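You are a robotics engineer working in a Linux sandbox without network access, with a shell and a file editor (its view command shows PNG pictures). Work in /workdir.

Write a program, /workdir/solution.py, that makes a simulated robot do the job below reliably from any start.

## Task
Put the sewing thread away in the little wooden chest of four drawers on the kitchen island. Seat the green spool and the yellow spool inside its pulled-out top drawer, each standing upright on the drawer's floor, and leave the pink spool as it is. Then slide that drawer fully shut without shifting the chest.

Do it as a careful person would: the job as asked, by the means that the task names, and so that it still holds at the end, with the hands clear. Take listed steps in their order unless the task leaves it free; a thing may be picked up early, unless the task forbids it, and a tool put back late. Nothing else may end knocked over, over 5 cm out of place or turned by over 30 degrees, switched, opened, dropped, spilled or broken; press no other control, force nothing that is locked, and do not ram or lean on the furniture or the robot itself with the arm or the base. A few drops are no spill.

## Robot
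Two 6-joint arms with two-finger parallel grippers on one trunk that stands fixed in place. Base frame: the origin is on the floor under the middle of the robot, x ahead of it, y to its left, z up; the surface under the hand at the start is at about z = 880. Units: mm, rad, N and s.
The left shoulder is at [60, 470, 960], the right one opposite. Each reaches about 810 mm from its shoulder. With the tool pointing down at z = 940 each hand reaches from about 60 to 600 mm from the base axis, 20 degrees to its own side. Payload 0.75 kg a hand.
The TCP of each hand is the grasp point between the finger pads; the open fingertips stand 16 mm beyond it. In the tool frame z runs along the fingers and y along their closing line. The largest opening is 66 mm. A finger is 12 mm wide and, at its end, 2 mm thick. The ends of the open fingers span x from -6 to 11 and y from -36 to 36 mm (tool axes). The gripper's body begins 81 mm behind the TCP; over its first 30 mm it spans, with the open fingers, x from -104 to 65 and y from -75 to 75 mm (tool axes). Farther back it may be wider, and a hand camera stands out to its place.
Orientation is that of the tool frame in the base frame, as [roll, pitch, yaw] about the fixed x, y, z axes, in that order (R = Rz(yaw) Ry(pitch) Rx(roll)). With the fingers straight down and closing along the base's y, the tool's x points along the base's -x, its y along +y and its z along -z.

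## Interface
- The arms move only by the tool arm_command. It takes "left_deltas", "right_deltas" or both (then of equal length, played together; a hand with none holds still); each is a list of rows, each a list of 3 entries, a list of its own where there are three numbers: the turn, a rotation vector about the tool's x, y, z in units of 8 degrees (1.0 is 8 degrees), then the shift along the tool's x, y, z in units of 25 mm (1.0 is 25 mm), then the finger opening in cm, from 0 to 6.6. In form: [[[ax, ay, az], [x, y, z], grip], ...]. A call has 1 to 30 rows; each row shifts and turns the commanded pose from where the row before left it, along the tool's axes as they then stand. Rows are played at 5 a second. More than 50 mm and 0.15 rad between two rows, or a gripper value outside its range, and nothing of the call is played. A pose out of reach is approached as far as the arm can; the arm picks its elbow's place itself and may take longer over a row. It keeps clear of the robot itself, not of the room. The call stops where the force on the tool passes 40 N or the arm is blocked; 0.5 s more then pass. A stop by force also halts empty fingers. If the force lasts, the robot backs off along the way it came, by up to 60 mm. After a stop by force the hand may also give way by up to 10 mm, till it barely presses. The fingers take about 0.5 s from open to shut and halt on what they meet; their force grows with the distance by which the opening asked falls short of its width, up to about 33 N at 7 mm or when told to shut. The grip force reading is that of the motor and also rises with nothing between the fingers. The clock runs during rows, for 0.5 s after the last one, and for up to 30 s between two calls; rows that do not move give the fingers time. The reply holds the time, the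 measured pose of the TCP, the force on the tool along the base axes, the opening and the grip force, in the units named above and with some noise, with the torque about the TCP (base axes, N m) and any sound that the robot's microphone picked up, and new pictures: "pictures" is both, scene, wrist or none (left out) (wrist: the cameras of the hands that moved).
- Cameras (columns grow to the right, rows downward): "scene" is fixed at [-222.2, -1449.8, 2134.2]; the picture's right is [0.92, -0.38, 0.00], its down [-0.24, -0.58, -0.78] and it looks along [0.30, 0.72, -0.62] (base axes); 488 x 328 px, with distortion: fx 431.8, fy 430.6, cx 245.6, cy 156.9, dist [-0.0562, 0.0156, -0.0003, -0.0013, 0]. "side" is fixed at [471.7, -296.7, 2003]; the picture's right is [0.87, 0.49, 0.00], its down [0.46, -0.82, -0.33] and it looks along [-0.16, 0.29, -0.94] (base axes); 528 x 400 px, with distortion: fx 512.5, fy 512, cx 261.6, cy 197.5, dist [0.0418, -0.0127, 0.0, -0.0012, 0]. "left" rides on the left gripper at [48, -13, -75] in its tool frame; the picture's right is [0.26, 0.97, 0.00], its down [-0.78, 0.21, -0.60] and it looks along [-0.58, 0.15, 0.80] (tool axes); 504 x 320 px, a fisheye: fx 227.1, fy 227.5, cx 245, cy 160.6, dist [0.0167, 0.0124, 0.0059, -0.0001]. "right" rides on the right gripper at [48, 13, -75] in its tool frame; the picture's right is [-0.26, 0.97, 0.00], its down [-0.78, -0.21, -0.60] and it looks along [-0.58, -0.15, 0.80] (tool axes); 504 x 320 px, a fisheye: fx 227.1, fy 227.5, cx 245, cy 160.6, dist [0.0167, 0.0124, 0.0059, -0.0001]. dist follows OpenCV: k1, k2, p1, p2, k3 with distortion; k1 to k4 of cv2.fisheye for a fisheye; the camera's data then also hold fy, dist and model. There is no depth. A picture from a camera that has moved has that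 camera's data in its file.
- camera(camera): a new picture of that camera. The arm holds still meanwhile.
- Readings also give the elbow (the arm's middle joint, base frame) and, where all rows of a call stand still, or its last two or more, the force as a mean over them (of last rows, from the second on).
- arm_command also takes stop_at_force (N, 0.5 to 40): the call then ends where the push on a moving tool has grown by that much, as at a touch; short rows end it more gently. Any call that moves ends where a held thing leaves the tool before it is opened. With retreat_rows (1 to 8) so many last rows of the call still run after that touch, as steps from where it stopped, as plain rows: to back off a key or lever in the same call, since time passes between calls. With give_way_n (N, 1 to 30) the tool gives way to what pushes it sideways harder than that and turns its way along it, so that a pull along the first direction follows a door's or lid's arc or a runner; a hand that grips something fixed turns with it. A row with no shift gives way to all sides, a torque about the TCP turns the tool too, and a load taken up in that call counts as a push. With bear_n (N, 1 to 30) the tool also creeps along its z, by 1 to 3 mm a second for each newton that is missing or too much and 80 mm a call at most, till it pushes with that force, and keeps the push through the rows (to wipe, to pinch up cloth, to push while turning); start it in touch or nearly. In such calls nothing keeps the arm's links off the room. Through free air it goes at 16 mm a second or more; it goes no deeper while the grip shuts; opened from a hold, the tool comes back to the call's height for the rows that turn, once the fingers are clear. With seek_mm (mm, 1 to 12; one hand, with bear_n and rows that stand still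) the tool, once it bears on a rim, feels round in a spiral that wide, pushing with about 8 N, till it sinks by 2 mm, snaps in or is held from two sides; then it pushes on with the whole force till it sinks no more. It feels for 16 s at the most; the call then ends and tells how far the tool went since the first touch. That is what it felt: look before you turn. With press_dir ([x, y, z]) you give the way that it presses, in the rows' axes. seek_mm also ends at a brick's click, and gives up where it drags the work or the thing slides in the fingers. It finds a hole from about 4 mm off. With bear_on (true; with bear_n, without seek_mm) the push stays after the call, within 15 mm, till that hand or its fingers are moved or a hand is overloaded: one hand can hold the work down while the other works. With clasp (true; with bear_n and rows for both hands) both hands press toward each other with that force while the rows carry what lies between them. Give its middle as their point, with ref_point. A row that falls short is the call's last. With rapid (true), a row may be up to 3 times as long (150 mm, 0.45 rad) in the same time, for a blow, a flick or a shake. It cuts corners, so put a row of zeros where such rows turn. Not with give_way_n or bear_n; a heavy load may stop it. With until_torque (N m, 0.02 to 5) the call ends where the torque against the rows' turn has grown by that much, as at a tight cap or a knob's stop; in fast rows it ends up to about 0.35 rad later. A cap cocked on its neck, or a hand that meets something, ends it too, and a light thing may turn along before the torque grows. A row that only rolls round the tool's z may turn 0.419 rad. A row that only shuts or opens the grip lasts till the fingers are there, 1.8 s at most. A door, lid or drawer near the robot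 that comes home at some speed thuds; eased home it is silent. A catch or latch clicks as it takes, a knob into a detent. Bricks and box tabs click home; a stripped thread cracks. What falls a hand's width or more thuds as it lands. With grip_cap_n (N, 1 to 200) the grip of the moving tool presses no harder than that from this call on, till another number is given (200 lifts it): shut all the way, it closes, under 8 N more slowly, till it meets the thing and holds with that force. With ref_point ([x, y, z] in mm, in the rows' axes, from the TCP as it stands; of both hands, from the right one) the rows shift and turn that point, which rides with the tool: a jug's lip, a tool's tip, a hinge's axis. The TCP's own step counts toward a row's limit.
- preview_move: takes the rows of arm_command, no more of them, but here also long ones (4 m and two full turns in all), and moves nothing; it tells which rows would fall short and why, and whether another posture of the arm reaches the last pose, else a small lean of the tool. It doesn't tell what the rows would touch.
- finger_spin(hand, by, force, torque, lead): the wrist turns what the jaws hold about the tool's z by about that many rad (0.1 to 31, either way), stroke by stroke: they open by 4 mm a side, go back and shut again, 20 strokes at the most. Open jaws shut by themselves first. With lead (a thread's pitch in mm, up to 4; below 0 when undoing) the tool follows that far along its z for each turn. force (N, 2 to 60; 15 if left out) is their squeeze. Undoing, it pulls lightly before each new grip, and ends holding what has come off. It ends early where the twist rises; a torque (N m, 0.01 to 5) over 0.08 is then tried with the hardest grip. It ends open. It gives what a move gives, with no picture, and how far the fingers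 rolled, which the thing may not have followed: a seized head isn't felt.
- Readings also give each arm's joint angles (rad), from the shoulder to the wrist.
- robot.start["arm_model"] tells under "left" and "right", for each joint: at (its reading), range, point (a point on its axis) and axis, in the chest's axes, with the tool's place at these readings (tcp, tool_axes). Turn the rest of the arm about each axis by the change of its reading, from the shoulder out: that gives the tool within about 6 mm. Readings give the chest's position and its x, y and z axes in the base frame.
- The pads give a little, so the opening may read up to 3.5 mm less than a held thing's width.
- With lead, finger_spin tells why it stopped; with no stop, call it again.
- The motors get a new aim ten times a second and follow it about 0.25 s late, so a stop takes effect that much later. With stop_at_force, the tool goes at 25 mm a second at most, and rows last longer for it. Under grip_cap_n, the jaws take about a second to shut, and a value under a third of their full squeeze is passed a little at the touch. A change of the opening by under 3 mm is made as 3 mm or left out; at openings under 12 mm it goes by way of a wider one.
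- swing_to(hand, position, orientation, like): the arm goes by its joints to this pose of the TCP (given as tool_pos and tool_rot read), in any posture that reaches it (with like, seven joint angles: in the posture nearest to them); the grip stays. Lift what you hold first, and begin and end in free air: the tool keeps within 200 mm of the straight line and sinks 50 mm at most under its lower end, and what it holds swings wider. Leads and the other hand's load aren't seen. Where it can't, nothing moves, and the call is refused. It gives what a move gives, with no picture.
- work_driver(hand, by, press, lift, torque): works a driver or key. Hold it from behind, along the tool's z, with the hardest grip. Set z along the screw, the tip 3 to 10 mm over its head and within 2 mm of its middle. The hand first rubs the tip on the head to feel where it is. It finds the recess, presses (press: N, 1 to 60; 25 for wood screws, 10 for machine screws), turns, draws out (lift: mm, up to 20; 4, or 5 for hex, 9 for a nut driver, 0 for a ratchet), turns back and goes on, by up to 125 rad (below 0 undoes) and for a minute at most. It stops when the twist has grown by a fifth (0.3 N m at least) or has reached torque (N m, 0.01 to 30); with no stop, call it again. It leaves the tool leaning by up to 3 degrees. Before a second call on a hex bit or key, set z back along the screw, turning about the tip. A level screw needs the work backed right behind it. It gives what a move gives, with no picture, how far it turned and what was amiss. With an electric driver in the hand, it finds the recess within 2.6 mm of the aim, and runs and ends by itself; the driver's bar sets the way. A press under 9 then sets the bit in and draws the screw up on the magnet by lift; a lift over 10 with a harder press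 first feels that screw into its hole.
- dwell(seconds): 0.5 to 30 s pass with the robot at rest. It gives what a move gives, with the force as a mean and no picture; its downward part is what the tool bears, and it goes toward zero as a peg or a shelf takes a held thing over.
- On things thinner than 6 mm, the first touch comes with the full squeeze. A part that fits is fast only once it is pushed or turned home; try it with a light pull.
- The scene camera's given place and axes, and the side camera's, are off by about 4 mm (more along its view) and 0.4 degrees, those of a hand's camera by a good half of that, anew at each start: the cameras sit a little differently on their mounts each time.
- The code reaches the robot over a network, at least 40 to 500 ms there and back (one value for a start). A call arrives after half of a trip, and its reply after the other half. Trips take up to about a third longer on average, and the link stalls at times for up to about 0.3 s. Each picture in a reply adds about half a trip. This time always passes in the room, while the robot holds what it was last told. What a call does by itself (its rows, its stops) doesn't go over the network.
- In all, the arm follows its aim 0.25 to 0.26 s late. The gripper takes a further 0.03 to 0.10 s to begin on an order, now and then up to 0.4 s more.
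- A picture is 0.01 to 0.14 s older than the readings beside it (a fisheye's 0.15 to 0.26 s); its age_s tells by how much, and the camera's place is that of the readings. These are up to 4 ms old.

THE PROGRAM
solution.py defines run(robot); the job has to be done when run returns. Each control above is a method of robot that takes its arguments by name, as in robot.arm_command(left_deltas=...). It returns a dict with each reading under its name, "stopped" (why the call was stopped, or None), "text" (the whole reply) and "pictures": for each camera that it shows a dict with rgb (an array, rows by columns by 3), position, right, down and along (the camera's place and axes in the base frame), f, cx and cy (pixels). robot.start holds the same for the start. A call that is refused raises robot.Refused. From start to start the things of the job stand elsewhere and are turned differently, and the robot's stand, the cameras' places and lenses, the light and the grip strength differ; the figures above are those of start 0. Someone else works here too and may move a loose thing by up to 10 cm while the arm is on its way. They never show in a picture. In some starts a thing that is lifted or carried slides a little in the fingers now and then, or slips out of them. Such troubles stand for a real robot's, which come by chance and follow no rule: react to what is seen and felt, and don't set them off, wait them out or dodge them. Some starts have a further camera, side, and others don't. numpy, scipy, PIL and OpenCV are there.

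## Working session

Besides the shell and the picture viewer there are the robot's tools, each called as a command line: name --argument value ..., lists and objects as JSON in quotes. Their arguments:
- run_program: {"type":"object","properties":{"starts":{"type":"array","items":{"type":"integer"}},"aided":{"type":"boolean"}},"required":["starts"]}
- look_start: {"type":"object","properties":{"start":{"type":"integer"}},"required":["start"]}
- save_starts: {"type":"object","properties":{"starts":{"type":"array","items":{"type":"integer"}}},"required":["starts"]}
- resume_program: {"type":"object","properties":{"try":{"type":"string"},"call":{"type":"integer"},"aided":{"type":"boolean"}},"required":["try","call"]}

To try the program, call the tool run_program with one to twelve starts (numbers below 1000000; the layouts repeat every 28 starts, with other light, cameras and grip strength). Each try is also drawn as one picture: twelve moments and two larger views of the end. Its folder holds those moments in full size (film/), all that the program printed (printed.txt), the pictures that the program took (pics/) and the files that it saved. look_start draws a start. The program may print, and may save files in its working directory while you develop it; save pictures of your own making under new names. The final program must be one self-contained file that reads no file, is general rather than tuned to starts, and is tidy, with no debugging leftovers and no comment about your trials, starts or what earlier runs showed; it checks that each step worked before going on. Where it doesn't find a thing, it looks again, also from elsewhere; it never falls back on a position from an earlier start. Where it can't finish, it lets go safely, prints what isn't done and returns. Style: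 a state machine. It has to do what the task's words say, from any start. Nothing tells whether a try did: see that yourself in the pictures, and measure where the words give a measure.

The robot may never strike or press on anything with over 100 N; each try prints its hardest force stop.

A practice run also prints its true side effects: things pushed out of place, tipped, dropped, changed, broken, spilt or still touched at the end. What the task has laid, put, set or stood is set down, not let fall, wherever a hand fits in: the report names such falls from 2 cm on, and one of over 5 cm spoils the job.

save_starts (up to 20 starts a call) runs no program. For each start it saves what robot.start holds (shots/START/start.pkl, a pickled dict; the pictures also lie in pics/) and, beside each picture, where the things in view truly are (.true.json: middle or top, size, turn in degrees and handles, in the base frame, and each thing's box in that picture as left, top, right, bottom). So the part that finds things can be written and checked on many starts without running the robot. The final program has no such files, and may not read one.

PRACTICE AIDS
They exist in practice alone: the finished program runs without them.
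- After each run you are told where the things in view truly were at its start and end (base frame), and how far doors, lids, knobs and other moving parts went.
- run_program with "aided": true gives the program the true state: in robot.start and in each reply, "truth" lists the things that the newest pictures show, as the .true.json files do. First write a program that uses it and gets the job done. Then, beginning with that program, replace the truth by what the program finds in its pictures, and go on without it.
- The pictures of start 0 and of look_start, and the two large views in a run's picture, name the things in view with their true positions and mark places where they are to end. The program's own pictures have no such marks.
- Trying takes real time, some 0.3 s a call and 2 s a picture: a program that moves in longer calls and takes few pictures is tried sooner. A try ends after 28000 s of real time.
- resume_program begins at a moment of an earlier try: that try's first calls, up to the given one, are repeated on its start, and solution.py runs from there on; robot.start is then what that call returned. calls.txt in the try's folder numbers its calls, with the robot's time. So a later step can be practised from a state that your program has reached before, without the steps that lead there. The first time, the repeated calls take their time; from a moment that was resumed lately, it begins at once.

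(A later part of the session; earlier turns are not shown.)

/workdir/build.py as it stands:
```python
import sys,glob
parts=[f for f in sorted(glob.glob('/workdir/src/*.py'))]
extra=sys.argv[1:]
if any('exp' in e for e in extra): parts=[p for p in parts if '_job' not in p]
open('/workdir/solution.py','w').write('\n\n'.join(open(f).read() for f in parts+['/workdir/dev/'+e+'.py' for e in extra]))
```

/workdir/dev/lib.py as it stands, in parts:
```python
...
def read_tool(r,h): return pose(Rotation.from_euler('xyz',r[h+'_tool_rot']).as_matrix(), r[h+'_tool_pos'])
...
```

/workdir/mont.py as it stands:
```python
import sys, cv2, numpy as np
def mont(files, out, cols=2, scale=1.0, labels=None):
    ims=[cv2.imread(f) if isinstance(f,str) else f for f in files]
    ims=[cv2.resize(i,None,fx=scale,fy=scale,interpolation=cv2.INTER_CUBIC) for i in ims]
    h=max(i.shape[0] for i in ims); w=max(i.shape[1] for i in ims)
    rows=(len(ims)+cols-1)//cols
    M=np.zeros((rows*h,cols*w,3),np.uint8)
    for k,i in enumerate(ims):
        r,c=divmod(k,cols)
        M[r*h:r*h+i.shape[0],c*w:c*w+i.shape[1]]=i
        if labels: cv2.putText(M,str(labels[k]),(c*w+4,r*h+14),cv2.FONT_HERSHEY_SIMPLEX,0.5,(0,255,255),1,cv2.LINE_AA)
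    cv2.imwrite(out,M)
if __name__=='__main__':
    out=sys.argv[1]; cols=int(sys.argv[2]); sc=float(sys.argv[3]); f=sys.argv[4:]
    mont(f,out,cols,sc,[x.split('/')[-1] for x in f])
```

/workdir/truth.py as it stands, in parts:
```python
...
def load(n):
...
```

View /workdir/v/m.png

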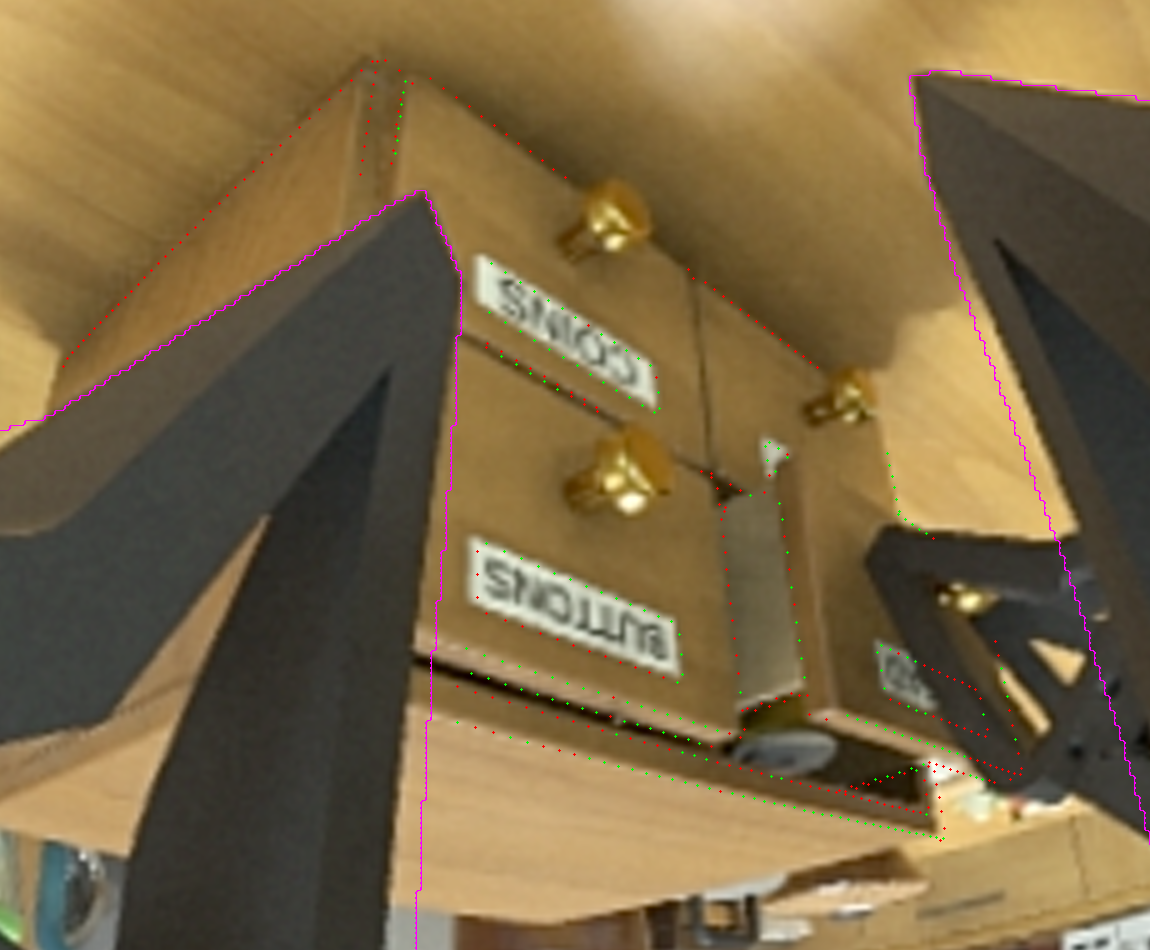

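```bash
cd /workdir && python3 build.py hook && python3 -c "import solution"
```

```text
(no output)
```

run_program --starts '[3,4,5,6,7,8,9,10]' --aided true

```text
start 3: the program ran to its end; ended at 380 s after 222 calls; force stops 15, the hardest at 40 N; side effects: none; picture: runs/011_start3/film.png
truly, at the start (base frame, mm): thread spool middle [520.0, -220.0, 901.0], turned 43.0 degrees; thread drawer top [381.0, 50.0, 959.0], turned -90.0 degrees; thread spool middle [308.0, 211.0, 901.0], turned 72.0 degrees; thread drawer middle [357.0, 50.0, 976.0], slid to 112.0 (shut 0.0, open 112.0); thread spool middle [421.0, 58.0, 981.0], turned -180.0 degrees; pegs drawer middle [469.0, 50.0, 911.0], slid to 0.0 (shut 0.0, open 112.0); buttons drawer middle [469.0, -50.0, 976.0], slid to 0.0 (shut 0.0, open 112.0); little sewing chest middle [500.0, 0.0, 953.0], turned -90.0 degrees; takoyaki dumpling middle [619.0, -664.0, 898.0], turned 92.0 degrees; takoyaki dumpling middle [625.0, -713.0, 901.0], turned 94.0 degrees; coins drawer middle [469.0, -50.0, 911.0], slid to 0.0 (shut 0.0, open 112.0); takoyaki dumpling middle [634.0, -749.0, 900.0], turned 88.0 degrees; oblong plate middle [630.0, -730.0, 888.0], turned 90.0 degrees; tea top drawer middle [388.0, -660.0, 729.0], slid to 0.0 (shut 0.0, open 276.0); takoyaki dumpling middle [634.0, -803.0, 901.0], turned 89.0 degrees; ice dish middle [400.0, 400.0, 898.0], turned 90.0 degrees
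truly, at the end (base frame, mm): thread spool middle [477.0, 55.0, 981.0], turned 73.0 degrees; thread spool middle [441.0, 50.0, 981.0], turned 121.0 degrees; thread drawer middle [469.0, 50.0, 976.0], slid to 0.0 (shut 0.0, open 112.0); ice dish middle [400.0, 400.0, 898.0], turned 90.0 degrees; white radish piece middle [400.0, 550.0, 930.0], turned 90.0 degrees; vacuum pump middle [388.0, 700.0, 1039.0], slid to -0.0 (shut 0.0, open 34.0); buttons drawer middle [469.0, -50.0, 976.0], slid to 0.0 (shut 0.0, open 112.0); vacuum keeper lid middle [402.0, 700.0, 975.0], turned to -0.0 degrees (shut 0.0, open 100.0); tableware top drawer middle [390.0, -220.0, 748.0], slid to 0.0 (shut 0.0, open 276.0); coins drawer middle [469.0, -50.0, 911.0], slid to 0.0 (shut 0.0, open 112.0); pegs drawer middle [469.0, 50.0, 911.0], slid to 0.0 (shut 0.0, open 112.0); release valve button middle [424.0, 722.0, 981.0], slid to -0.0 (shut 0.0, open 3.0); vacuum keeper middle [400.0, 700.0, 923.0], turned 90.0 degrees; thread spool middle [533.0, 58.0, 981.0], turned 180.0 degrees
truly, parts that move: thread drawer slides from 0 (shut) to 112 (open) mm: 112 at the start, -0 to 112 on the way, 0 at the end; pegs drawer slides from 0 (shut) to 112 (open) mm: 0 at the start, 0 to 0 on the way, 0 at the end; buttons drawer slides from 0 (shut) to 112 (open) mm: 0 at the start, 0 to 0 on the way, 0 at the end; coins drawer slides from 0 (shut) to 112 (open) mm: 0 at the start, 0 to 0 on the way, 0 at the end; tea top drawer slides from 0 (shut) to 276 (open) mm: 0 at the start, 0 to 0 on the way, 0 at the end; seasoning top drawer slides from 0 (shut) to 276 (open) mm: 0 at the start, 0 to 0 on the way, 0 at the end; tableware top drawer slides from 0 (shut) to 276 (open) mm: 0 at the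 start, 0 to 0 on the way, 0 at the end; vacuum keeper lid turns from 0 (shut) to 100 (open) degrees: -0 at the start, -0 to -0 on the way, -0 at the end
 its limit at 40 N (the readings are from after the stop); the commanded pose is now the measured one
Stopped in 'carry': stopped in row 3 (right hand): the force on the tool passed its limit at 40 N (the readings are from after the stop); the commanded pose is now the measured one
Stopped in 'set_down': stopped in row 2 (right hand): the force on the tool passed its limit at 40 N (the readings are from after the stop); the commanded pose is now the measured one
Stopped in 'carry': stopped in row 3 (right hand): the force on the tool passed its limit at 40 N (the readings are from after the stop); the commanded pose is now the measured one
Stopped in 'set_down': stopped in row 2 (right hand): the force on the tool passed its limit at 40 N (the readings are from after the stop); the commanded pose is now the measured one
Stopped in 'set_down': stopped in row 3 (right hand): the force on the tool passed its limit at 40 N (the readings are from after the stop); the commanded pose is now the measured one
Stopped in 'set_down': stopped in row 3 (right hand): the force on the tool passed its limit at 40 N (the readings are from after the stop); the commanded pose is now the measured one
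Stopped in 'set_down': stopped in row 3 (right hand): the force on the tool passed its limit at 40 N (the readings are from after the stop); the commanded pose is now the measured one
Stopped in 'set_down': stopped in row 3 (right hand): the force on the tool passed its limit at 40 N (the readings are from after the stop); the commanded pose is now the measured one
Stopped in 'set_down': stopped in row 2 (right hand): the force on the tool passed its limit at 40 N (the readings are from after the stop); the commanded pose is now the measured one
Stopped in 'set_down': stopped in row 2 (right hand): the force on the tool passed its limit at 40 N (the readings are from after the stop); the commanded pose is now the measured one
Stopped in 'set_down': stopped in row 2 (right hand): the force on the tool passed its limit at 40 N (the readings are from after the stop); the commanded pose is now the measured one
Done: both spools stand in the drawer, and it is shut.
surv sear reac gras carr set_ reco carr set_ reco carr set_ reco carr set_ reco carr reco carr set_ reco carr reco carr set_ reco carr set_ reco carr set_ reco carr set_ reco carr set_ reco carr set_ reco carr set_ reco carr set_ reco carr set_ rele veri reac gras carr set_ rele veri insp meet push ease ease ease with fini

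start 4: the program ran to its end; ended at 157 s after 96 calls; force stops 0; side effects: none; picture: runs/011_start4/film.png
truly, at the start (base frame, mm): thread spool middle [370.0, -247.0, 901.0], turned -137.0 degrees; thread drawer top [381.0, 0.0, 959.0], turned -90.0 degrees; thread spool middle [339.0, 210.0, 901.0], turned -21.0 degrees; thread drawer middle [357.0, 0.0, 976.0], slid to 112.0 (shut 0.0, open 112.0); thread spool middle [421.0, 8.0, 981.0], turned -180.0 degrees; buttons drawer middle [469.0, -100.0, 976.0], slid to 0.0 (shut 0.0, open 112.0); coins drawer middle [469.0, -100.0, 911.0], slid to 0.0 (shut 0.0, open 112.0); pegs drawer middle [469.0, 0.0, 911.0], slid to 0.0 (shut 0.0, open 112.0); little sewing chest middle [500.0, -50.0, 953.0], turned -90.0 degrees; ice dish middle [400.0, 350.0, 898.0], turned 90.0 degrees; seasoning top drawer middle [388.0, 170.0, 729.0], slid to 0.0 (shut 0.0, open 276.0); tableware top drawer middle [390.0, -270.0, 748.0], slid to 0.0 (shut 0.0, open 276.0); lettuce heart middle [644.0, -227.0, 898.0], turned 83.0 degrees; yuzu half middle [680.0, 82.0, 902.0], turned 90.0 degrees; noodle bowl middle [645.0, -250.0, 921.0], turned 90.0 degrees; mandarin half middle [680.0, 138.0, 902.0], turned 90.0 degrees
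truly, at the end (base frame, mm): thread spool middle [483.0, 17.0, 981.0], turned -138.0 degrees; thread spool middle [446.0, 1.0, 981.0], turned 28.0 degrees; thread drawer middle [469.0, 0.0, 976.0], slid to 0.0 (shut 0.0, open 112.0); ice dish middle [400.0, 350.0, 898.0], turned 90.0 degrees; white radish piece middle [400.0, 500.0, 930.0], turned 90.0 degrees; vacuum pump middle [388.0, 650.0, 1039.0], slid to -0.0 (shut 0.0, open 34.0); buttons drawer middle [469.0, -100.0, 976.0], slid to 0.0 (shut 0.0, open 112.0); vacuum keeper lid middle [402.0, 650.0, 975.0], turned to -0.0 degrees (shut 0.0, open 100.0); tableware top drawer middle [390.0, -270.0, 748.0], slid to 0.0 (shut 0.0, open 276.0); coins drawer middle [469.0, -100.0, 911.0], slid to 0.0 (shut 0.0, open 112.0); pegs drawer middle [469.0, 0.0, 911.0], slid to 0.0 (shut 0.0, open 112.0)
truly, parts that move: thread drawer slides from 0 (shut) to 112 (open) mm: 112 at the start, -0 to 112 on the way, 0 at the end; buttons drawer slides from 0 (shut) to 112 (open) mm: 0 at the start, 0 to 0 on the way, 0 at the end; coins drawer slides from 0 (shut) to 112 (open) mm: 0 at the start, 0 to 0 on the way, 0 at the end; pegs drawer slides from 0 (shut) to 112 (open) mm: 0 at the start, 0 to 0 on the way, 0 at the end; seasoning top drawer slides from 0 (shut) to 276 (open) mm: 0 at the start, 0 to 0 on the way, 0 at the end; tableware top drawer slides from 0 (shut) to 276 (open) mm: 0 at the start, 0 to 0 on the way, 0 at the end; vacuum pump slides from 0 (shut) to 34 (open) mm: -0 at the start, -0 to -0 on the way, -0 at the end; vacuum keeper lid turns from 0 (shut) to 100 (open) degrees: -0 at the start, -0 to -0 on the way, -0 at the end
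Done: both spools stand in the drawer, and it is shut.
surv reac reac reac gras carr set_ rele veri reac gras carr set_ rele veri insp meet push ease ease ease with fini

start 5: the program ran to its end; ended at 176 s after 95 calls; force stops 0; side effects: none; picture: runs/011_start5/film.png
truly, at the start (base frame, mm): thread spool middle [349.0, -122.0, 901.0], turned 173.0 degrees; thread drawer top [431.0, 50.0, 959.0], turned -90.0 degrees; thread spool middle [498.0, 190.0, 901.0], turned -15.0 degrees; thread drawer middle [407.0, 50.0, 976.0], slid to 112.0 (shut 0.0, open 112.0); thread spool middle [471.0, 58.0, 981.0], turned 180.0 degrees; ice dish middle [450.0, 400.0, 898.0], turned 90.0 degrees; buttons drawer middle [519.0, -50.0, 976.0], slid to 0.0 (shut 0.0, open 112.0); pegs drawer middle [519.0, 50.0, 911.0], slid to 0.0 (shut 0.0, open 112.0); coins drawer middle [519.0, -50.0, 911.0], slid to 0.0 (shut 0.0, open 112.0); little sewing chest middle [550.0, 0.0, 953.0], turned -90.0 degrees; white radish piece middle [450.0, 550.0, 930.0], turned 90.0 degrees; seasoning top drawer middle [438.0, 220.0, 729.0], slid to 0.0 (shut 0.0, open 276.0); pickling cucumber middle [721.0, 298.0, 903.0], turned 90.0 degrees; tableware top drawer middle [440.0, -220.0, 748.0], slid to 0.0 (shut 0.0, open 276.0); mandarin half middle [730.0, 188.0, 902.0], turned 90.0 degrees; pickling cucumber middle [721.0, 344.0, 903.0], turned 82.0 degrees
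truly, at the end (base frame, mm): thread spool middle [532.0, 46.0, 981.0], turned -167.0 degrees; thread spool middle [491.0, 48.0, 981.0], turned -104.0 degrees; thread drawer middle [519.0, 50.0, 976.0], slid to 0.0 (shut 0.0, open 112.0); ice dish middle [450.0, 400.0, 898.0], turned 90.0 degrees; white radish piece middle [450.0, 550.0, 930.0], turned 90.0 degrees; vacuum pump middle [438.0, 700.0, 1039.0], slid to -0.0 (shut 0.0, open 34.0); buttons drawer middle [519.0, -50.0, 976.0], slid to 0.0 (shut 0.0, open 112.0); tableware top drawer middle [440.0, -220.0, 748.0], slid to 0.0 (shut 0.0, open 276.0); vacuum keeper lid middle [453.0, 700.0, 975.0], turned to -0.0 degrees (shut 0.0, open 100.0); coins drawer middle [519.0, -50.0, 911.0], slid to 0.0 (shut 0.0, open 112.0); pegs drawer middle [519.0, 50.0, 911.0], slid to 0.0 (shut 0.0, open 112.0); thread spool middle [583.0, 58.0, 981.0], turned 180.0 degrees
truly, parts that move: thread drawer slides from 0 (shut) to 112 (open) mm: 112 at the start, -0 to 112 on the way, 0 at the end; buttons drawer slides from 0 (shut) to 112 (open) mm: 0 at the start, 0 to 0 on the way, 0 at the end; pegs drawer slides from 0 (shut) to 112 (open) mm: 0 at the start, 0 to 0 on the way, 0 at the end; coins drawer slides from 0 (shut) to 112 (open) mm: 0 at the start, 0 to 0 on the way, 0 at the end; seasoning top drawer slides from 0 (shut) to 276 (open) mm: 0 at the start, 0 to 0 on the way, 0 at the end; tableware top drawer slides from 0 (shut) to 276 (open) mm: 0 at the start, 0 to 0 on the way, 0 at the end; vacuum pump slides from 0 (shut) to 34 (open) mm: -0 at the start, -0 to -0 on the way, -0 at the end; vacuum keeper lid turns from 0 (shut) to 100 (open) degrees: -0 at the start, -0 to -0 on the way, -0 at the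 end
Done: both spools stand in the drawer, and it is shut.
surv reac gras carr set_ rele veri reac gras carr set_ rele veri insp meet push ease ease ease with fini

start 6: the program ran to its end; ended at 155 s after 94 calls; force stops 0; side effects: none; picture: runs/011_start6/film.png
truly, at the start (base frame, mm): thread spool middle [433.0, -293.0, 901.0], turned 85.0 degrees; thread drawer top [431.0, 50.0, 959.0], turned -90.0 degrees; thread spool middle [426.0, 143.0, 901.0], turned 149.0 degrees; thread drawer middle [407.0, 50.0, 976.0], slid to 112.0 (shut 0.0, open 112.0); thread spool middle [471.0, 58.0, 981.0], turned -180.0 degrees; buttons drawer middle [519.0, -50.0, 976.0], slid to 0.0 (shut 0.0, open 112.0); coins drawer middle [519.0, -50.0, 911.0], slid to 0.0 (shut 0.0, open 112.0); pegs drawer middle [519.0, 50.0, 911.0], slid to -0.0 (shut 0.0, open 112.0); little sewing chest middle [550.0, 0.0, 953.0], turned -90.0 degrees; ice dish middle [450.0, 400.0, 898.0], turned 90.0 degrees; seasoning top drawer middle [438.0, 220.0, 729.0], slid to 0.0 (shut 0.0, open 276.0); tableware top drawer middle [440.0, -220.0, 748.0], slid to 0.0 (shut 0.0, open 276.0); white radish piece middle [450.0, 550.0, 930.0], turned 90.0 degrees
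truly, at the end (base frame, mm): thread spool middle [529.0, 57.0, 981.0], turned 115.0 degrees; thread spool middle [492.0, 50.0, 981.0], turned -121.0 degrees; thread drawer middle [519.0, 50.0, 976.0], slid to 0.0 (shut 0.0, open 112.0); ice dish middle [450.0, 400.0, 898.0], turned 90.0 degrees; white radish piece middle [450.0, 550.0, 930.0], turned 90.0 degrees; vacuum pump middle [438.0, 700.0, 1039.0], slid to -0.0 (shut 0.0, open 34.0); buttons drawer middle [519.0, -50.0, 976.0], slid to 0.0 (shut 0.0, open 112.0); vacuum keeper lid middle [452.0, 700.0, 975.0], turned to -0.0 degrees (shut 0.0, open 100.0); tableware top drawer middle [440.0, -220.0, 748.0], slid to 0.0 (shut 0.0, open 276.0); coins drawer middle [519.0, -50.0, 911.0], slid to 0.0 (shut 0.0, open 112.0); pegs drawer middle [519.0, 50.0, 911.0], slid to 0.0 (shut 0.0, open 112.0); thread spool middle [584.0, 58.0, 981.0], turned 180.0 degrees
truly, parts that move: thread drawer slides from 0 (shut) to 112 (open) mm: 112 at the start, -0 to 112 on the way, 0 at the end; buttons drawer slides from 0 (shut) to 112 (open) mm: 0 at the start, 0 to 0 on the way, 0 at the end; coins drawer slides from 0 (shut) to 112 (open) mm: 0 at the start, 0 to 0 on the way, 0 at the end; pegs drawer slides from 0 (shut) to 112 (open) mm: -0 at the start, -0 to -0 on the way, 0 at the end; seasoning top drawer slides from 0 (shut) to 276 (open) mm: 0 at the start, 0 to 0 on the way, 0 at the end; tableware top drawer slides from 0 (shut) to 276 (open) mm: 0 at the start, 0 to 0 on the way, 0 at the end; tableware second drawer slides from 0 (shut) to 276 (open) mm: 0 at the start, 0 to 0 on the way, 0 at the end; vacuum keeper lid turns from 0 (shut) to 100 (open) degrees: -0 at the start, -0 to -0 on the way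, -0 at the end
Done: both spools stand in the drawer, and it is shut.
surv reac reac gras carr set_ rele veri reac gras carr set_ rele veri insp meet push ease ease ease with fini

start 7: the program ran to its end; ended at 184 s after 99 calls; force stops 1, the hardest at 40 N; side effects: none; picture: runs/011_start7/film.png
truly, at the start (base frame, mm): thread spool middle [526.0, -201.0, 901.0], turned -4.0 degrees; thread drawer top [381.0, 0.0, 959.0], turned -90.0 degrees; thread spool middle [314.0, 132.0, 901.0], turned 148.0 degrees; thread drawer middle [357.0, 0.0, 976.0], slid to 112.0 (shut 0.0, open 112.0); buttons drawer middle [469.0, -100.0, 976.0], slid to 0.0 (shut 0.0, open 112.0); thread spool middle [421.0, 8.0, 981.0], turned 180.0 degrees; coins drawer middle [469.0, -100.0, 911.0], slid to 0.0 (shut 0.0, open 112.0); little sewing chest middle [500.0, -50.0, 953.0], turned -90.0 degrees; pegs drawer middle [469.0, 0.0, 911.0], slid to 0.0 (shut 0.0, open 112.0); ice dish middle [400.0, 350.0, 898.0], turned 90.0 degrees; tableware top drawer middle [390.0, -270.0, 748.0], slid to 0.0 (shut 0.0, open 276.0); seasoning top drawer middle [388.0, 170.0, 729.0], slid to 0.0 (shut 0.0, open 276.0); noodle bowl middle [645.0, -250.0, 921.0], turned 90.0 degrees; lettuce heart middle [644.0, -227.0, 898.0], turned 83.0 degrees; lettuce heart middle [644.0, -262.0, 899.0], turned 89.0 degrees; white radish piece middle [400.0, 500.0, 930.0], turned 90.0 degrees
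truly, at the end (base frame, mm): thread spool middle [480.0, 5.0, 981.0], turned -15.0 degrees; thread spool middle [442.0, 4.0, 981.0], turned -153.0 degrees; thread drawer middle [469.0, 0.0, 976.0], slid to -0.0 (shut 0.0, open 112.0); ice dish middle [400.0, 350.0, 898.0], turned 90.0 degrees; white radish piece middle [400.0, 500.0, 930.0], turned 90.0 degrees; vacuum pump middle [388.0, 650.0, 1039.0], slid to -0.0 (shut 0.0, open 34.0); buttons drawer middle [469.0, -100.0, 976.0], slid to 0.0 (shut 0.0, open 112.0); vacuum keeper lid middle [403.0, 650.0, 975.0], turned to -0.0 degrees (shut 0.0, open 100.0); tableware top drawer middle [390.0, -270.0, 748.0], slid to 0.0 (shut 0.0, open 276.0); coins drawer middle [469.0, -100.0, 911.0], slid to 0.0 (shut 0.0, open 112.0); pegs drawer middle [469.0, 0.0, 911.0], slid to 0.0 (shut 0.0, open 112.0)
truly, parts that move: thread drawer slides from 0 (shut) to 112 (open) mm: 112 at the start, -0 to 112 on the way, -0 at the end; buttons drawer slides from 0 (shut) to 112 (open) mm: 0 at the start, 0 to 0 on the way, 0 at the end; coins drawer slides from 0 (shut) to 112 (open) mm: 0 at the start, 0 to 0 on the way, 0 at the end; pegs drawer slides from 0 (shut) to 112 (open) mm: 0 at the start, 0 to 0 on the way, 0 at the end; tableware top drawer slides from 0 (shut) to 276 (open) mm: 0 at the start, 0 to 0 on the way, 0 at the end; seasoning top drawer slides from 0 (shut) to 276 (open) mm: 0 at the start, 0 to 0 on the way, 0 at the end; vacuum pump slides from 0 (shut) to 34 (open) mm: -0 at the start, -0 to -0 on the way, -0 at the end; vacuum keeper lid turns from 0 (shut) to 100 (open) degrees: -0 at the start, -0 to -0 on the way, -0 at the end
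Stopped in 'set_down': stopped in row 3 (left hand): the force on the tool passed its limit at 40 N (the readings are from after the stop); the commanded pose is now the measured one
Done: both spools stand in the drawer, and it is shut.
surv reac gras carr set_ rele veri reac gras carr set_ reco carr set_ rele veri insp meet push ease ease ease with fini

start 8: the program ran to its end; ended at 151 s after 92 calls; force stops 0; side effects: none; picture: runs/011_start8/film.png
truly, at the start (base frame, mm): thread spool middle [432.0, -254.0, 901.0], turned 75.0 degrees; thread drawer top [431.0, 50.0, 959.0], turned -90.0 degrees; thread spool middle [565.0, 165.0, 901.0], turned 177.0 degrees; thread drawer middle [407.0, 50.0, 976.0], slid to 112.0 (shut 0.0, open 112.0); thread spool middle [471.0, 58.0, 981.0], turned 180.0 degrees; buttons drawer middle [519.0, -50.0, 976.0], slid to 0.0 (shut 0.0, open 112.0); coins drawer middle [519.0, -50.0, 911.0], slid to 0.0 (shut 0.0, open 112.0); little sewing chest middle [550.0, 0.0, 953.0], turned -90.0 degrees; pegs drawer middle [519.0, 50.0, 911.0], slid to 0.0 (shut 0.0, open 112.0); ice dish middle [450.0, 400.0, 898.0], turned 90.0 degrees; tableware top drawer middle [440.0, -220.0, 748.0], slid to 0.0 (shut 0.0, open 276.0); seasoning top drawer middle [438.0, 220.0, 729.0], slid to 0.0 (shut 0.0, open 276.0)
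truly, at the end (base frame, mm): thread spool middle [528.0, 48.0, 981.0], turned 114.0 degrees; thread spool middle [493.0, 54.0, 981.0], turned -103.0 degrees; thread drawer middle [519.0, 50.0, 976.0], slid to 0.0 (shut 0.0, open 112.0); ice dish middle [450.0, 400.0, 898.0], turned 90.0 degrees; white radish piece middle [450.0, 550.0, 930.0], turned 90.0 degrees; vacuum pump middle [438.0, 700.0, 1039.0], slid to -0.0 (shut 0.0, open 34.0); buttons drawer middle [519.0, -50.0, 976.0], slid to 0.0 (shut 0.0, open 112.0); vacuum keeper lid middle [453.0, 700.0, 975.0], turned to -0.0 degrees (shut 0.0, open 100.0); tableware top drawer middle [440.0, -220.0, 748.0], slid to 0.0 (shut 0.0, open 276.0); coins drawer middle [519.0, -50.0, 911.0], slid to 0.0 (shut 0.0, open 112.0); pegs drawer middle [519.0, 50.0, 911.0], slid to 0.0 (shut 0.0, open 112.0); release valve button middle [474.0, 722.0, 981.0], slid to -0.0 (shut 0.0, open 3.0); vacuum keeper middle [450.0, 700.0, 923.0], turned 90.0 degrees
truly, parts that move: thread drawer slides from 0 (shut) to 112 (open) mm: 112 at the start, -0 to 112 on the way, 0 at the end; buttons drawer slides from 0 (shut) to 112 (open) mm: 0 at the start, 0 to 0 on the way, 0 at the end; coins drawer slides from 0 (shut) to 112 (open) mm: 0 at the start, 0 to 0 on the way, 0 at the end; pegs drawer slides from 0 (shut) to 112 (open) mm: 0 at the start, 0 to 0 on the way, 0 at the end; tableware top drawer slides from 0 (shut) to 276 (open) mm: 0 at the start, 0 to 0 on the way, 0 at the end; seasoning top drawer slides from 0 (shut) to 276 (open) mm: 0 at the start, 0 to 0 on the way, 0 at the end; tableware second drawer slides from 0 (shut) to 276 (open) mm: 0 at the start, 0 to 0 on the way, 0 at the end; vacuum keeper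 lid turns from 0 (shut) to 100 (open) degrees: -0 at the start, -0 to -0 on the way, -0 at the end
Done: both spools stand in the drawer, and it is shut.
surv reac gras carr set_ carr set_ rele veri reac gras carr set_ rele veri insp meet push ease ease ease with fini

start 9: the program ran to its end; ended at 286 s after 186 calls; force stops 18, the hardest at 40 N; side effects: none; picture: runs/011_start9/film.png
truly, at the start (base frame, mm): thread spool middle [343.0, -165.0, 901.0], turned -11.0 degrees; thread drawer top [381.0, 50.0, 959.0], turned -90.0 degrees; thread spool middle [324.0, 94.0, 901.0], turned -23.0 degrees; thread drawer middle [357.0, 50.0, 976.0], slid to 112.0 (shut 0.0, open 112.0); thread spool middle [421.0, 58.0, 981.0], turned -180.0 degrees; buttons drawer middle [469.0, -50.0, 976.0], slid to 0.0 (shut 0.0, open 112.0); button middle [493.0, -50.0, 962.0], turned -180.0 degrees; pegs drawer middle [469.0, 50.0, 911.0], slid to 0.0 (shut 0.0, open 112.0); coins drawer middle [469.0, -50.0, 911.0], slid to 0.0 (shut 0.0, open 112.0); little sewing chest middle [500.0, 0.0, 953.0], turned -90.0 degrees; ice dish middle [400.0, 400.0, 898.0], turned 90.0 degrees; tableware top drawer middle [390.0, -220.0, 748.0], slid to 0.0 (shut 0.0, open 276.0); seasoning top drawer middle [388.0, 220.0, 729.0], slid to 0.0 (shut 0.0, open 276.0); noodle bowl middle [645.0, -200.0, 921.0], turned 90.0 degrees; lettuce heart middle [644.0, -177.0, 898.0], turned 83.0 degrees; lettuce heart middle [644.0, -212.0, 899.0], turned 89.0 degrees
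truly, at the end (base frame, mm): thread spool middle [481.0, 66.0, 981.0], turned 20.0 degrees; thread spool middle [479.0, 32.0, 981.0], turned -23.0 degrees; thread drawer middle [469.0, 50.0, 976.0], slid to -0.0 (shut 0.0, open 112.0); ice dish middle [400.0, 400.0, 898.0], turned 90.0 degrees; white radish piece middle [400.0, 550.0, 930.0], turned 90.0 degrees; vacuum pump middle [388.0, 700.0, 1039.0], slid to -0.0 (shut 0.0, open 34.0); buttons drawer middle [469.0, -50.0, 976.0], slid to 0.0 (shut 0.0, open 112.0); vacuum keeper lid middle [402.0, 700.0, 975.0], turned to -0.0 degrees (shut 0.0, open 100.0); tableware top drawer middle [390.0, -220.0, 748.0], slid to 0.0 (shut 0.0, open 276.0); coins drawer middle [469.0, -50.0, 911.0], slid to 0.0 (shut 0.0, open 112.0); pegs drawer middle [469.0, 50.0, 911.0], slid to 0.0 (shut 0.0, open 112.0); thread spool middle [533.0, 58.0, 981.0], turned -180.0 degrees; release valve button middle [424.0, 722.0, 981.0], slid to -0.0 (shut 0.0, open 3.0); vacuum keeper middle [400.0, 700.0, 923.0], turned 90.0 degrees
truly, parts that move: thread drawer slides from 0 (shut) to 112 (open) mm: 112 at the start, -0 to 112 on the way, -0 at the end; buttons drawer slides from 0 (shut) to 112 (open) mm: 0 at the start, 0 to 0 on the way, 0 at the end; pegs drawer slides from 0 (shut) to 112 (open) mm: 0 at the start, 0 to 0 on the way, 0 at the end; coins drawer slides from 0 (shut) to 112 (open) mm: 0 at the start, 0 to 0 on the way, 0 at the end; tableware top drawer slides from 0 (shut) to 276 (open) mm: 0 at the start, 0 to 0 on the way, 0 at the end; seasoning top drawer slides from 0 (shut) to 276 (open) mm: 0 at the start, 0 to 0 on the way, 0 at the end; vacuum keeper lid turns from 0 (shut) to 100 (open) degrees: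 -0 at the start, -0 to -0 on the way, -0 at the end; tableware second drawer slides from 0 (shut) to 276 (open) mm: 0 at the start, 0 to 0 on the way, 0 at the end
 tool passed its limit at 40 N (the readings are from after the stop); the commanded pose is now the measured one
Stopped in 'carry': stopped in row 1 (right hand): the force on the tool passed its limit at 40 N (the readings are from after the stop); the commanded pose is now the measured one
Stopped in 'set_down': stopped in row 4 (right hand): the force on the tool passed its limit at 40 N (the readings are from after the stop); the commanded pose is now the measured one
Stopped in 'set_down': stopped in row 3 (right hand): the force on the tool passed its limit at 40 N (the readings are from after the stop); the commanded pose is now the measured one
Stopped in 'carry': stopped in row 3 (right hand): the force on the tool passed its limit at 40 N (the readings are from after the stop); the commanded pose is now the measured one
Stopped in 'carry': stopped in row 1 (right hand): the force on the tool passed its limit at 40 N (the readings are from after the stop); the commanded pose is now the measured one
Stopped in 'set_down': stopped in row 2 (right hand): the force on the tool passed its limit at 40 N (the readings are from after the stop); the commanded pose is now the measured one
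Stopped in 'carry': stopped in row 3 (right hand): the force on the tool passed its limit at 40 N (the readings are from after the stop); the commanded pose is now the measured one
Stopped in 'carry': stopped in row 1 (right hand): the force on the tool passed its limit at 40 N (the readings are from after the stop); the commanded pose is now the measured one
Stopped in 'set_down': stopped in row 3 (right hand): the force on the tool passed its limit at 40 N (the readings are from after the stop); the commanded pose is now the measured one
Stopped in 'carry': stopped in row 3 (right hand): the force on the tool passed its limit at 40 N (the readings are from after the stop); the commanded pose is now the measured one
Stopped in 'set_down': stopped in row 2 (right hand): the force on the tool passed its limit at 40 N (the readings are from after the stop); the commanded pose is now the measured one
Done: both spools stand in the drawer, and it is shut.
surv reac gras carr set_ reco carr reco carr reco carr reco carr set_ reco carr reco carr reco carr reco carr set_ reco carr set_ reco carr reco carr reco carr set_ reco carr reco carr reco carr set_ reco carr reco carr set_ reco carr set_ rele veri reac reac gras carr set_ rele veri insp meet push ease ease ease with fini

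start 10: the program ran to its end; ended at 211 s after 117 calls; force stops 0; side effects: none; picture: runs/011_start10/film.png
truly, at the start (base frame, mm): thread spool middle [456.0, -319.0, 901.0], turned 79.0 degrees; thread drawer top [431.0, 50.0, 959.0], turned -90.0 degrees; thread spool middle [545.0, 148.0, 901.0], turned 75.0 degrees; thread drawer middle [407.0, 50.0, 976.0], slid to 112.0 (shut 0.0, open 112.0); thread spool middle [471.0, 58.0, 981.0], turned 180.0 degrees; buttons drawer middle [519.0, -50.0, 976.0], slid to 0.0 (shut 0.0, open 112.0); coins drawer middle [519.0, -50.0, 911.0], slid to 0.0 (shut 0.0, open 112.0); pegs drawer middle [519.0, 50.0, 911.0], slid to 0.0 (shut 0.0, open 112.0); little sewing chest middle [550.0, 0.0, 953.0], turned -90.0 degrees; tableware top drawer middle [440.0, -220.0, 748.0], slid to 0.0 (shut 0.0, open 276.0); ice dish middle [450.0, 400.0, 898.0], turned 90.0 degrees; seasoning top drawer middle [438.0, 220.0, 729.0], slid to 0.0 (shut 0.0, open 276.0)
truly, at the end (base frame, mm): thread spool middle [529.0, 52.0, 981.0], turned 139.0 degrees; thread spool middle [493.0, 48.0, 981.0], turned 146.0 degrees; thread drawer middle [519.0, 50.0, 976.0], slid to 0.0 (shut 0.0, open 112.0); ice dish middle [450.0, 400.0, 898.0], turned 90.0 degrees; white radish piece middle [450.0, 550.0, 930.0], turned 90.0 degrees; vacuum pump middle [438.0, 700.0, 1039.0], slid to -0.0 (shut 0.0, open 34.0); buttons drawer middle [519.0, -50.0, 976.0], slid to 0.0 (shut 0.0, open 112.0); vacuum keeper lid middle [453.0, 700.0, 975.0], turned to -0.0 degrees (shut 0.0, open 100.0); tableware top drawer middle [440.0, -220.0, 748.0], slid to 0.0 (shut 0.0, open 276.0); coins drawer middle [519.0, -50.0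, 911.0], slid to 0.0 (shut 0.0, open 112.0); pegs drawer middle [519.0, 50.0, 911.0], slid to 0.0 (shut 0.0, open 112.0); release valve button middle [474.0, 722.0, 981.0], slid to -0.0 (shut 0.0, open 3.0); vacuum keeper middle [450.0, 700.0, 923.0], turned 90.0 degrees; thread spool middle [584.0, 58.0, 981.0], turned 180.0 degrees
truly, parts that move: thread drawer slides from 0 (shut) to 112 (open) mm: 112 at the start, -0 to 112 on the way, 0 at the end; buttons drawer slides from 0 (shut) to 112 (open) mm: 0 at the start, 0 to 0 on the way, 0 at the end; coins drawer slides from 0 (shut) to 112 (open) mm: 0 at the start, 0 to 0 on the way, 0 at the end; pegs drawer slides from 0 (shut) to 112 (open) mm: 0 at the start, 0 to 0 on the way, 0 at the end; tableware top drawer slides from 0 (shut) to 276 (open) mm: 0 at the start, 0 to 0 on the way, 0 at the end; seasoning top drawer slides from 0 (shut) to 276 (open) mm: 0 at the start, 0 to 0 on the way, 0 at the end; vacuum pump slides from 0 (shut) to 34 (open) mm: -0 at the start, -0 to -0 on the way, -0 at the end; vacuum keeper lid turns from 0 (shut) to 100 (open) degrees: -0 at the start, -0 to -0 on the way, -0 at the end
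Done: both spools stand in the drawer, and it is shut.
surv reac gras carr set_ rele veri reac gras carr set_ rele veri reac gras carr set_ rele veri insp meet push ease ease ease with fini
```

```bash
cd /workdir && cat > tr.sh <<'EOF'
#!/bin/bash
# tr.sh run from_pattern lines
grep -v -e '== choose' -e '  pink' runs/$1/trace.txt | sed 's/\[1,58,101\]//; s/   */ /g; s/the force on the tool passed.*/FORCE/' | sed -n "/$2/,\$p" | head -${3:-40} | cut -c1-120
EOF
chmod +x tr.sh; ./tr.sh 011_start3 '== carry' 24; echo; ./tr.sh 011_start9 '== carry' 26; echo;  ./tr.sh 011_start7 '== carry yellow' 16; cd dev; cat > t30.py <<'EOF'
from lib import *
log,D=pickle.load(open(f'/workdir/runs/{sys.argv[1]}/log.pkl','rb')); h=sys.argv[2]
for i in range(int(sys.argv[3]),int(sys.argv[4])):
    n,kw,r=log[i]
    if n=='arm_command' and h+'_deltas' in kw:
        rows=kw[h+'_deltas']; T=read_tool(r,h)
        print(i,'F',np.array(r[h+'_ft_force']),'q',np.array(r[h+'_joint angles'])[[0,1,3,4,5,6]],'STOP'+r['stopped'][14:17] if r['stopped'] else '',[ (T[:3,:3]@np.array(x[1])*25).round().astype(int).tolist() for x in rows[:4]])
EOF
python3 t30.py 011_start3 right 20 48;  python3 t30.py 011_start9 right 19 40
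```

```text
== carry green c19
 move c20 r [ 100. -222. 85.] err [ 1.7 0.5 -3. ] 0.6
 move c21 r [ 100. -222. 207.] err [-3.6 -0.5 3. ] 0.6
 move c22 r [-53. 54. 206.] err [-1. 1.8 -2.1] 0.7
 place h 60 [-52.5 53.9 101. ] room 11.7 spare 6
== set_down green c22
 v8 c23 r ok 128/168 s111.6 [-52,58,186]t7 [-112,211,21] 
 held [-51.4 56.7 186.5] t9 in tool [ 6.4 -0.3 17.7] 18 0.91 0.10 op 24.7
 move c24 r [-53. 55. 170.] err [ 2.4 -2.2 -4.9] 0.9
 v9 c25 r ok 169/248 s111.7 [-50,54,146]t1 [-112,211,21] 
 held [-49.8 52.3 147.3] t3 in tool [ 6.7 -0.4 17.1] 18 0.94 0.07 op 24.7
 move c26 r [-52. 55. 135.] err [-0.8 2.3 1.8] 0.4
 v10 c27 r ok 139/213 s111.8 [-54,57,117]t2 [-112,211,21] 
 bore [-52.8 56.1 118.7] -> [-0.5 -0.2 -0. ] c0.5
STOP 28 stopped in row 3 (right hand): FORCE
== recover green c28
== carry green c29
 move c30 r [-51. 55. 181.] err [ 1. 2.3 -2.1] 0.2
 move c31 r [-51. 55. 206.] err [-2.2 -0.9 -5.2] 0.5
 move c32 r [-53. 55. 206.] err [-1.1 -1.4 11.1] 1.0
 place h 60 [-52.8 53.9 101. ] room 11.6 spare 6
== set_down green c32
 v11 c33 r ok 120/155 s111.9 [-53,57,197]t8 [-112,211,21] 
 held [-52.3 54.9 197.3] t10 in tool [ 6.6 -0.3 17. ] 18 0.94 0.07 op 24.7

== carry green c22
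 move c23 r [ -78. -164. 85.] err [-0. 0.4 -1.8] 0.2
 move c24 r [ -78. -164. 205.] err [-0.5 -1. 1.6] 0.4
 move c25 r [-49. 58. 205.] err [ 1.5 -0.2 2.8] 0.5
 place h 50 [-49.3 57.9 101. ] room 9.3 spare 15
== set_down green c25
 v7 c26 r ok 139/146 s112.6 [-43,62,186]t5 [-96,94,21] 
 held [-41.6 60.2 189.4] t7 in tool [ 7.7 -0.3 15.4] 23 0.97 0.04 op 23.4
 move c27 r [-49. 59. 168.] err [-1. -0.3 -4.3] 0.5
 v8 c28 r ok 180/224 s112.9 [-51,60,144]t2 [-96,94,21] 
 held [-49.7 59.1 146.8] t2 in tool [ 8.1 -0.4 14.8] 22 0.88 0.13 op 23.4
STOP 29 stopped in row 4 (right hand): FORCE
== recover green c29
== carry green c30
STOP 31 stopped in row 7 (right hand): FORCE
== recover green c31
== carry green c32
STOP 33 stopped in row 4 (right hand): FORCE
== recover green c33
== carry green c34
 move c35 r [-47. 62. 205.] err [ 0.9 0.9 -5.4] 0.5
STOP 36 stopped in row 1 (right hand): FORCE
== recover green c36
== carry green c37
 move c38 r [-47. 61. 206.] err [-0.2 -0.1 -0.1] 0.1
 move c39 r [-47. 61. 206.] err [ 0.7 -0.3 3.7] 0.3

== carry yellow c52
 move c53 l [-107. 181. 82.] err [-0.1 -0.1 -1.5] 0.1
 move c54 l [-107. 181. 205.] err [-0.8 1.3 3.6] 0.5
 move c55 l [-89. 54. 205.] err [ 0.3 -1.9 -0.4] 0.5
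 place h 0 [-90.5 53.9 101. ] room 5.7 spare 2
== set_down yellow c55
 v17 c56 l ok 118/153 s113.4 [-52,55,101] [-87,48,188]t10 
 held [-88.6 48.7 188.1] t12 in tool [ 1.4 0.2 16.3] -3 0.91 0.12 op 23.7
STOP 57 stopped in row 3 (left hand): FORCE
== recover yellow c57
== carry yellow c58
 move c59 l [-88. 51. 206.] err [-0.3 -0.2 -7.7] 1.2
 move c60 l [-88. 51. 206.] err [-0.5 0.5 5.1] 0.7
 move c61 l [-88. 54. 203.] err [-1.1 0.7 -3.2] 0.4
 place h 0 [-90.4 53.9 101. ] room 5.6 spare 1
== set_down yellow c61
20 F [ -1.8  -0.2 -10.3] q [ 0.51  0.37  1.43 -0.03  0.99 -0.01]  [[4, 2, 28], [0, 0, 5], [0, 0, 5], [0, 0, 5]]
21 F [-19.5 -11.5 -11.3] q [ 0.52  0.32  1.08 -0.04  1.36  0.  ]  [[-3, 2, 11], [0, 0, 11], [0, 0, 11], [0, 0, 11]]
22 F [-15.5 -27.8 -15.5] q [ 1.07  0.7   0.49 -0.05  1.47  0.02]  [[-8, 9, 1], [-8, 9, 1], [-8, 9, 1], [-8, 9, 1]]
24 F [-17.2 -28.9 -12.7] q [ 1.06  0.75  0.51 -0.04  1.49  0.02]  [[3, -2, -10], [0, 0, -4], [-1, -1, -5], [0, 0, -4]]
26 F [ 6.1 10.1  7.7] q [ 1.07  0.79  0.51 -0.04  1.49  0.03]  [[-4, 2, -4], [0, 0, -4], [0, 0, -4], [0, 0, -4]]
28 F [-15.8 -29.9 -11. ] q [ 1.06  0.78  0.55 -0.04  1.47  0.02] STOP 3  [[2, -4, 21], [0, -1, -4], [0, -1, -4]]
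29 F [-14.3 -27.8 -10.2] q [ 1.06  0.78  0.55 -0.04  1.47  0.02]  [[0, 0, 0], [0, 0, 0], [0, 0, 0]]
30 F [ 2.9  3.  -5.4] q [ 1.06  0.75  0.47 -0.04  1.49  0.02]  [[0, 1, 1], [0, 0, 4], [-2, -4, 30], [0, 0, 4]]
31 F [10.8 22.1  6.9] q [ 1.07  0.67  0.56 -0.04  1.42  0.02]  [[0, -4, 3], [0, 0, 9], [0, 0, 9]]
32 F [-14.  -27.  -15.8] q [ 1.07  0.68  0.5  -0.04  1.46  0.02]  [[1, 5, -7]]
34 F [-13.9 -25.4  -9.8] q [ 1.07  0.76  0.5  -0.04  1.49  0.02]  [[-1, 0, -16], [0, 0, -5], [-1, -1, -5], [0, 0, -5]]
36 F [-17.4 -29.4 -10.6] q [ 1.06  0.79  0.53 -0.04  1.49  0.03]  [[1, -2, -10], [1, -1, -5], [-1, -2, -5], [0, 0, -5]]
38 F [-12.6 -24.2 -11.6] q [ 1.07  0.76  0.61 -0.04  1.43  0.03] STOP 2  [[-4, 1, 22], [0, 1, -3]]
39 F [-12.  -21.9 -10.3] q [ 1.07  0.76  0.61 -0.04  1.43  0.03]  [[0, 0, 0], [0, 0, 0], [0, 0, 0]]
40 F [ 1.6  1.  -5.1] q [ 1.07  0.75  0.48 -0.04  1.49  0.03]  [[0, 1, 1], [0, 0, 4], [0, 0, 4], [-1, -2, 16]]
41 F [16.6 33.1 12. ] q [ 1.07  0.68  0.54 -0.04  1.45  0.02]  [[0, -4, 3], [0, 0, 10], [0, 0, 10]]
42 F [-15.2 -25.3 -14.5] q [ 1.07  0.68  0.5  -0.04  1.46  0.02]  [[2, 5, -6]]
44 F [ -7.  -13.9  -3.6] q [ 1.06  0.74  0.51 -0.04  1.48  0.04]  [[-1, -1, -17], [0, 0, -5], [0, 0, -5], [0, 0, -5]]
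46 F [2.7 2.9 4.8] q [ 1.06  0.8   0.54 -0.04  1.49  0.02]  [[0, -1, -10], [0, 0, -4], [0, 0, -4], [0, -1, -5]]
20 F [12.8 11.4 -1.1] q [ 0.82  0.07  2.05  0.02  0.59 -0.13]  [[-5, 0, -1]]
21 F [ 9.4  9.9 -0.2] q [ 0.82  0.07  2.06  0.03  0.59 -0.13]  [[0, 0, 0], [0, 0, 0], [0, 0, 0], [0, 0, 0]]
23 F [ 0.1 -0.5 -9.6] q [ 0.82  0.    1.97  0.02  0.74 -0.13]  [[3, 3, 9], [0, 0, 5], [0, 0, 4], [0, 0, 4]]
24 F [ 0.2 -0.7 -9.8] q [ 0.81 -0.08  1.65  0.02  1.15 -0.12]  [[0, 0, 11], [0, 0, 11], [0, 0, 11], [0, 0, 11]]
25 F [-15.  -27.9 -12.9] q [ 1.06  0.72  0.47 -0.09  1.45  0.11]  [[7, 13, -7], [4, 10, 4], [4, 10, 4], [4, 11, 3]]
27 F [-13.6 -26.  -10. ] q [ 1.07  0.76  0.53 -0.08  1.46  0.13]  [[-2, -3, 15], [-1, -1, -5], [-1, 0, -30], [-1, 0, -5]]
29 F [-15.1 -28.  -13.3] q [ 1.06  0.75  0.55 -0.08  1.44  0.14] STOP 4  [[2, -4, 20], [0, 0, -5], [0, 0, -5], [0, 0, -5]]
30 F [-14.2 -26.4 -11. ] q [ 1.06  0.75  0.55 -0.08  1.44  0.14]  [[0, 0, 0], [0, 0, 0], [0, 0, 0]]
31 F [0.1 1.2 2.6] q [ 1.06  0.72  0.53 -0.08  1.44  0.13] STOP 7  [[0, 1, 1], [-1, -1, 12], [-1, -2, 23], [0, 0, 5]]
32 F [0.  2.3 1.6] q [ 1.06  0.72  0.53 -0.08  1.43  0.13]  [[0, 0, 0], [0, 0, 0], [0, 0, 0]]
33 F [ 5.3 11.   8.1] q [ 1.06  0.71  0.52 -0.08  1.43  0.13] STOP 4  [[-1, -1, 14], [-1, -1, 16], [0, 0, 4], [0, 0, 4]]
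34 F [3.9 6.  6.7] q [ 1.06  0.72  0.52 -0.08  1.43  0.13]  [[0, 0, 0], [0, 0, 0], [0, 0, 0]]
35 F [ -1.9  -3.  -10.7] q [ 1.06  0.71  0.51 -0.08  1.42  0.13]  [[-1, -3, 26], [0, 0, 5]]
36 F [ -9.  -14.8  -9.3] q [ 1.07  0.69  0.53 -0.09  1.42  0.13] STOP 1  [[-3, -1, 0]]
37 F [ -7.2 -13.5  -8.6] q [ 1.07  0.69  0.53 -0.09  1.42  0.13]  [[0, 0, 0], [0, 0, 0], [0, 0, 0]]
38 F [ -9.6 -17.7  -9. ] q [ 1.07  0.7   0.53 -0.09  1.42  0.13]  [[0, 1, -2]]
39 F [-16.9 -28.5 -14.7] q [ 1.06  0.7   0.5  -0.09  1.43  0.13]  [[2, -1, 0]]
```

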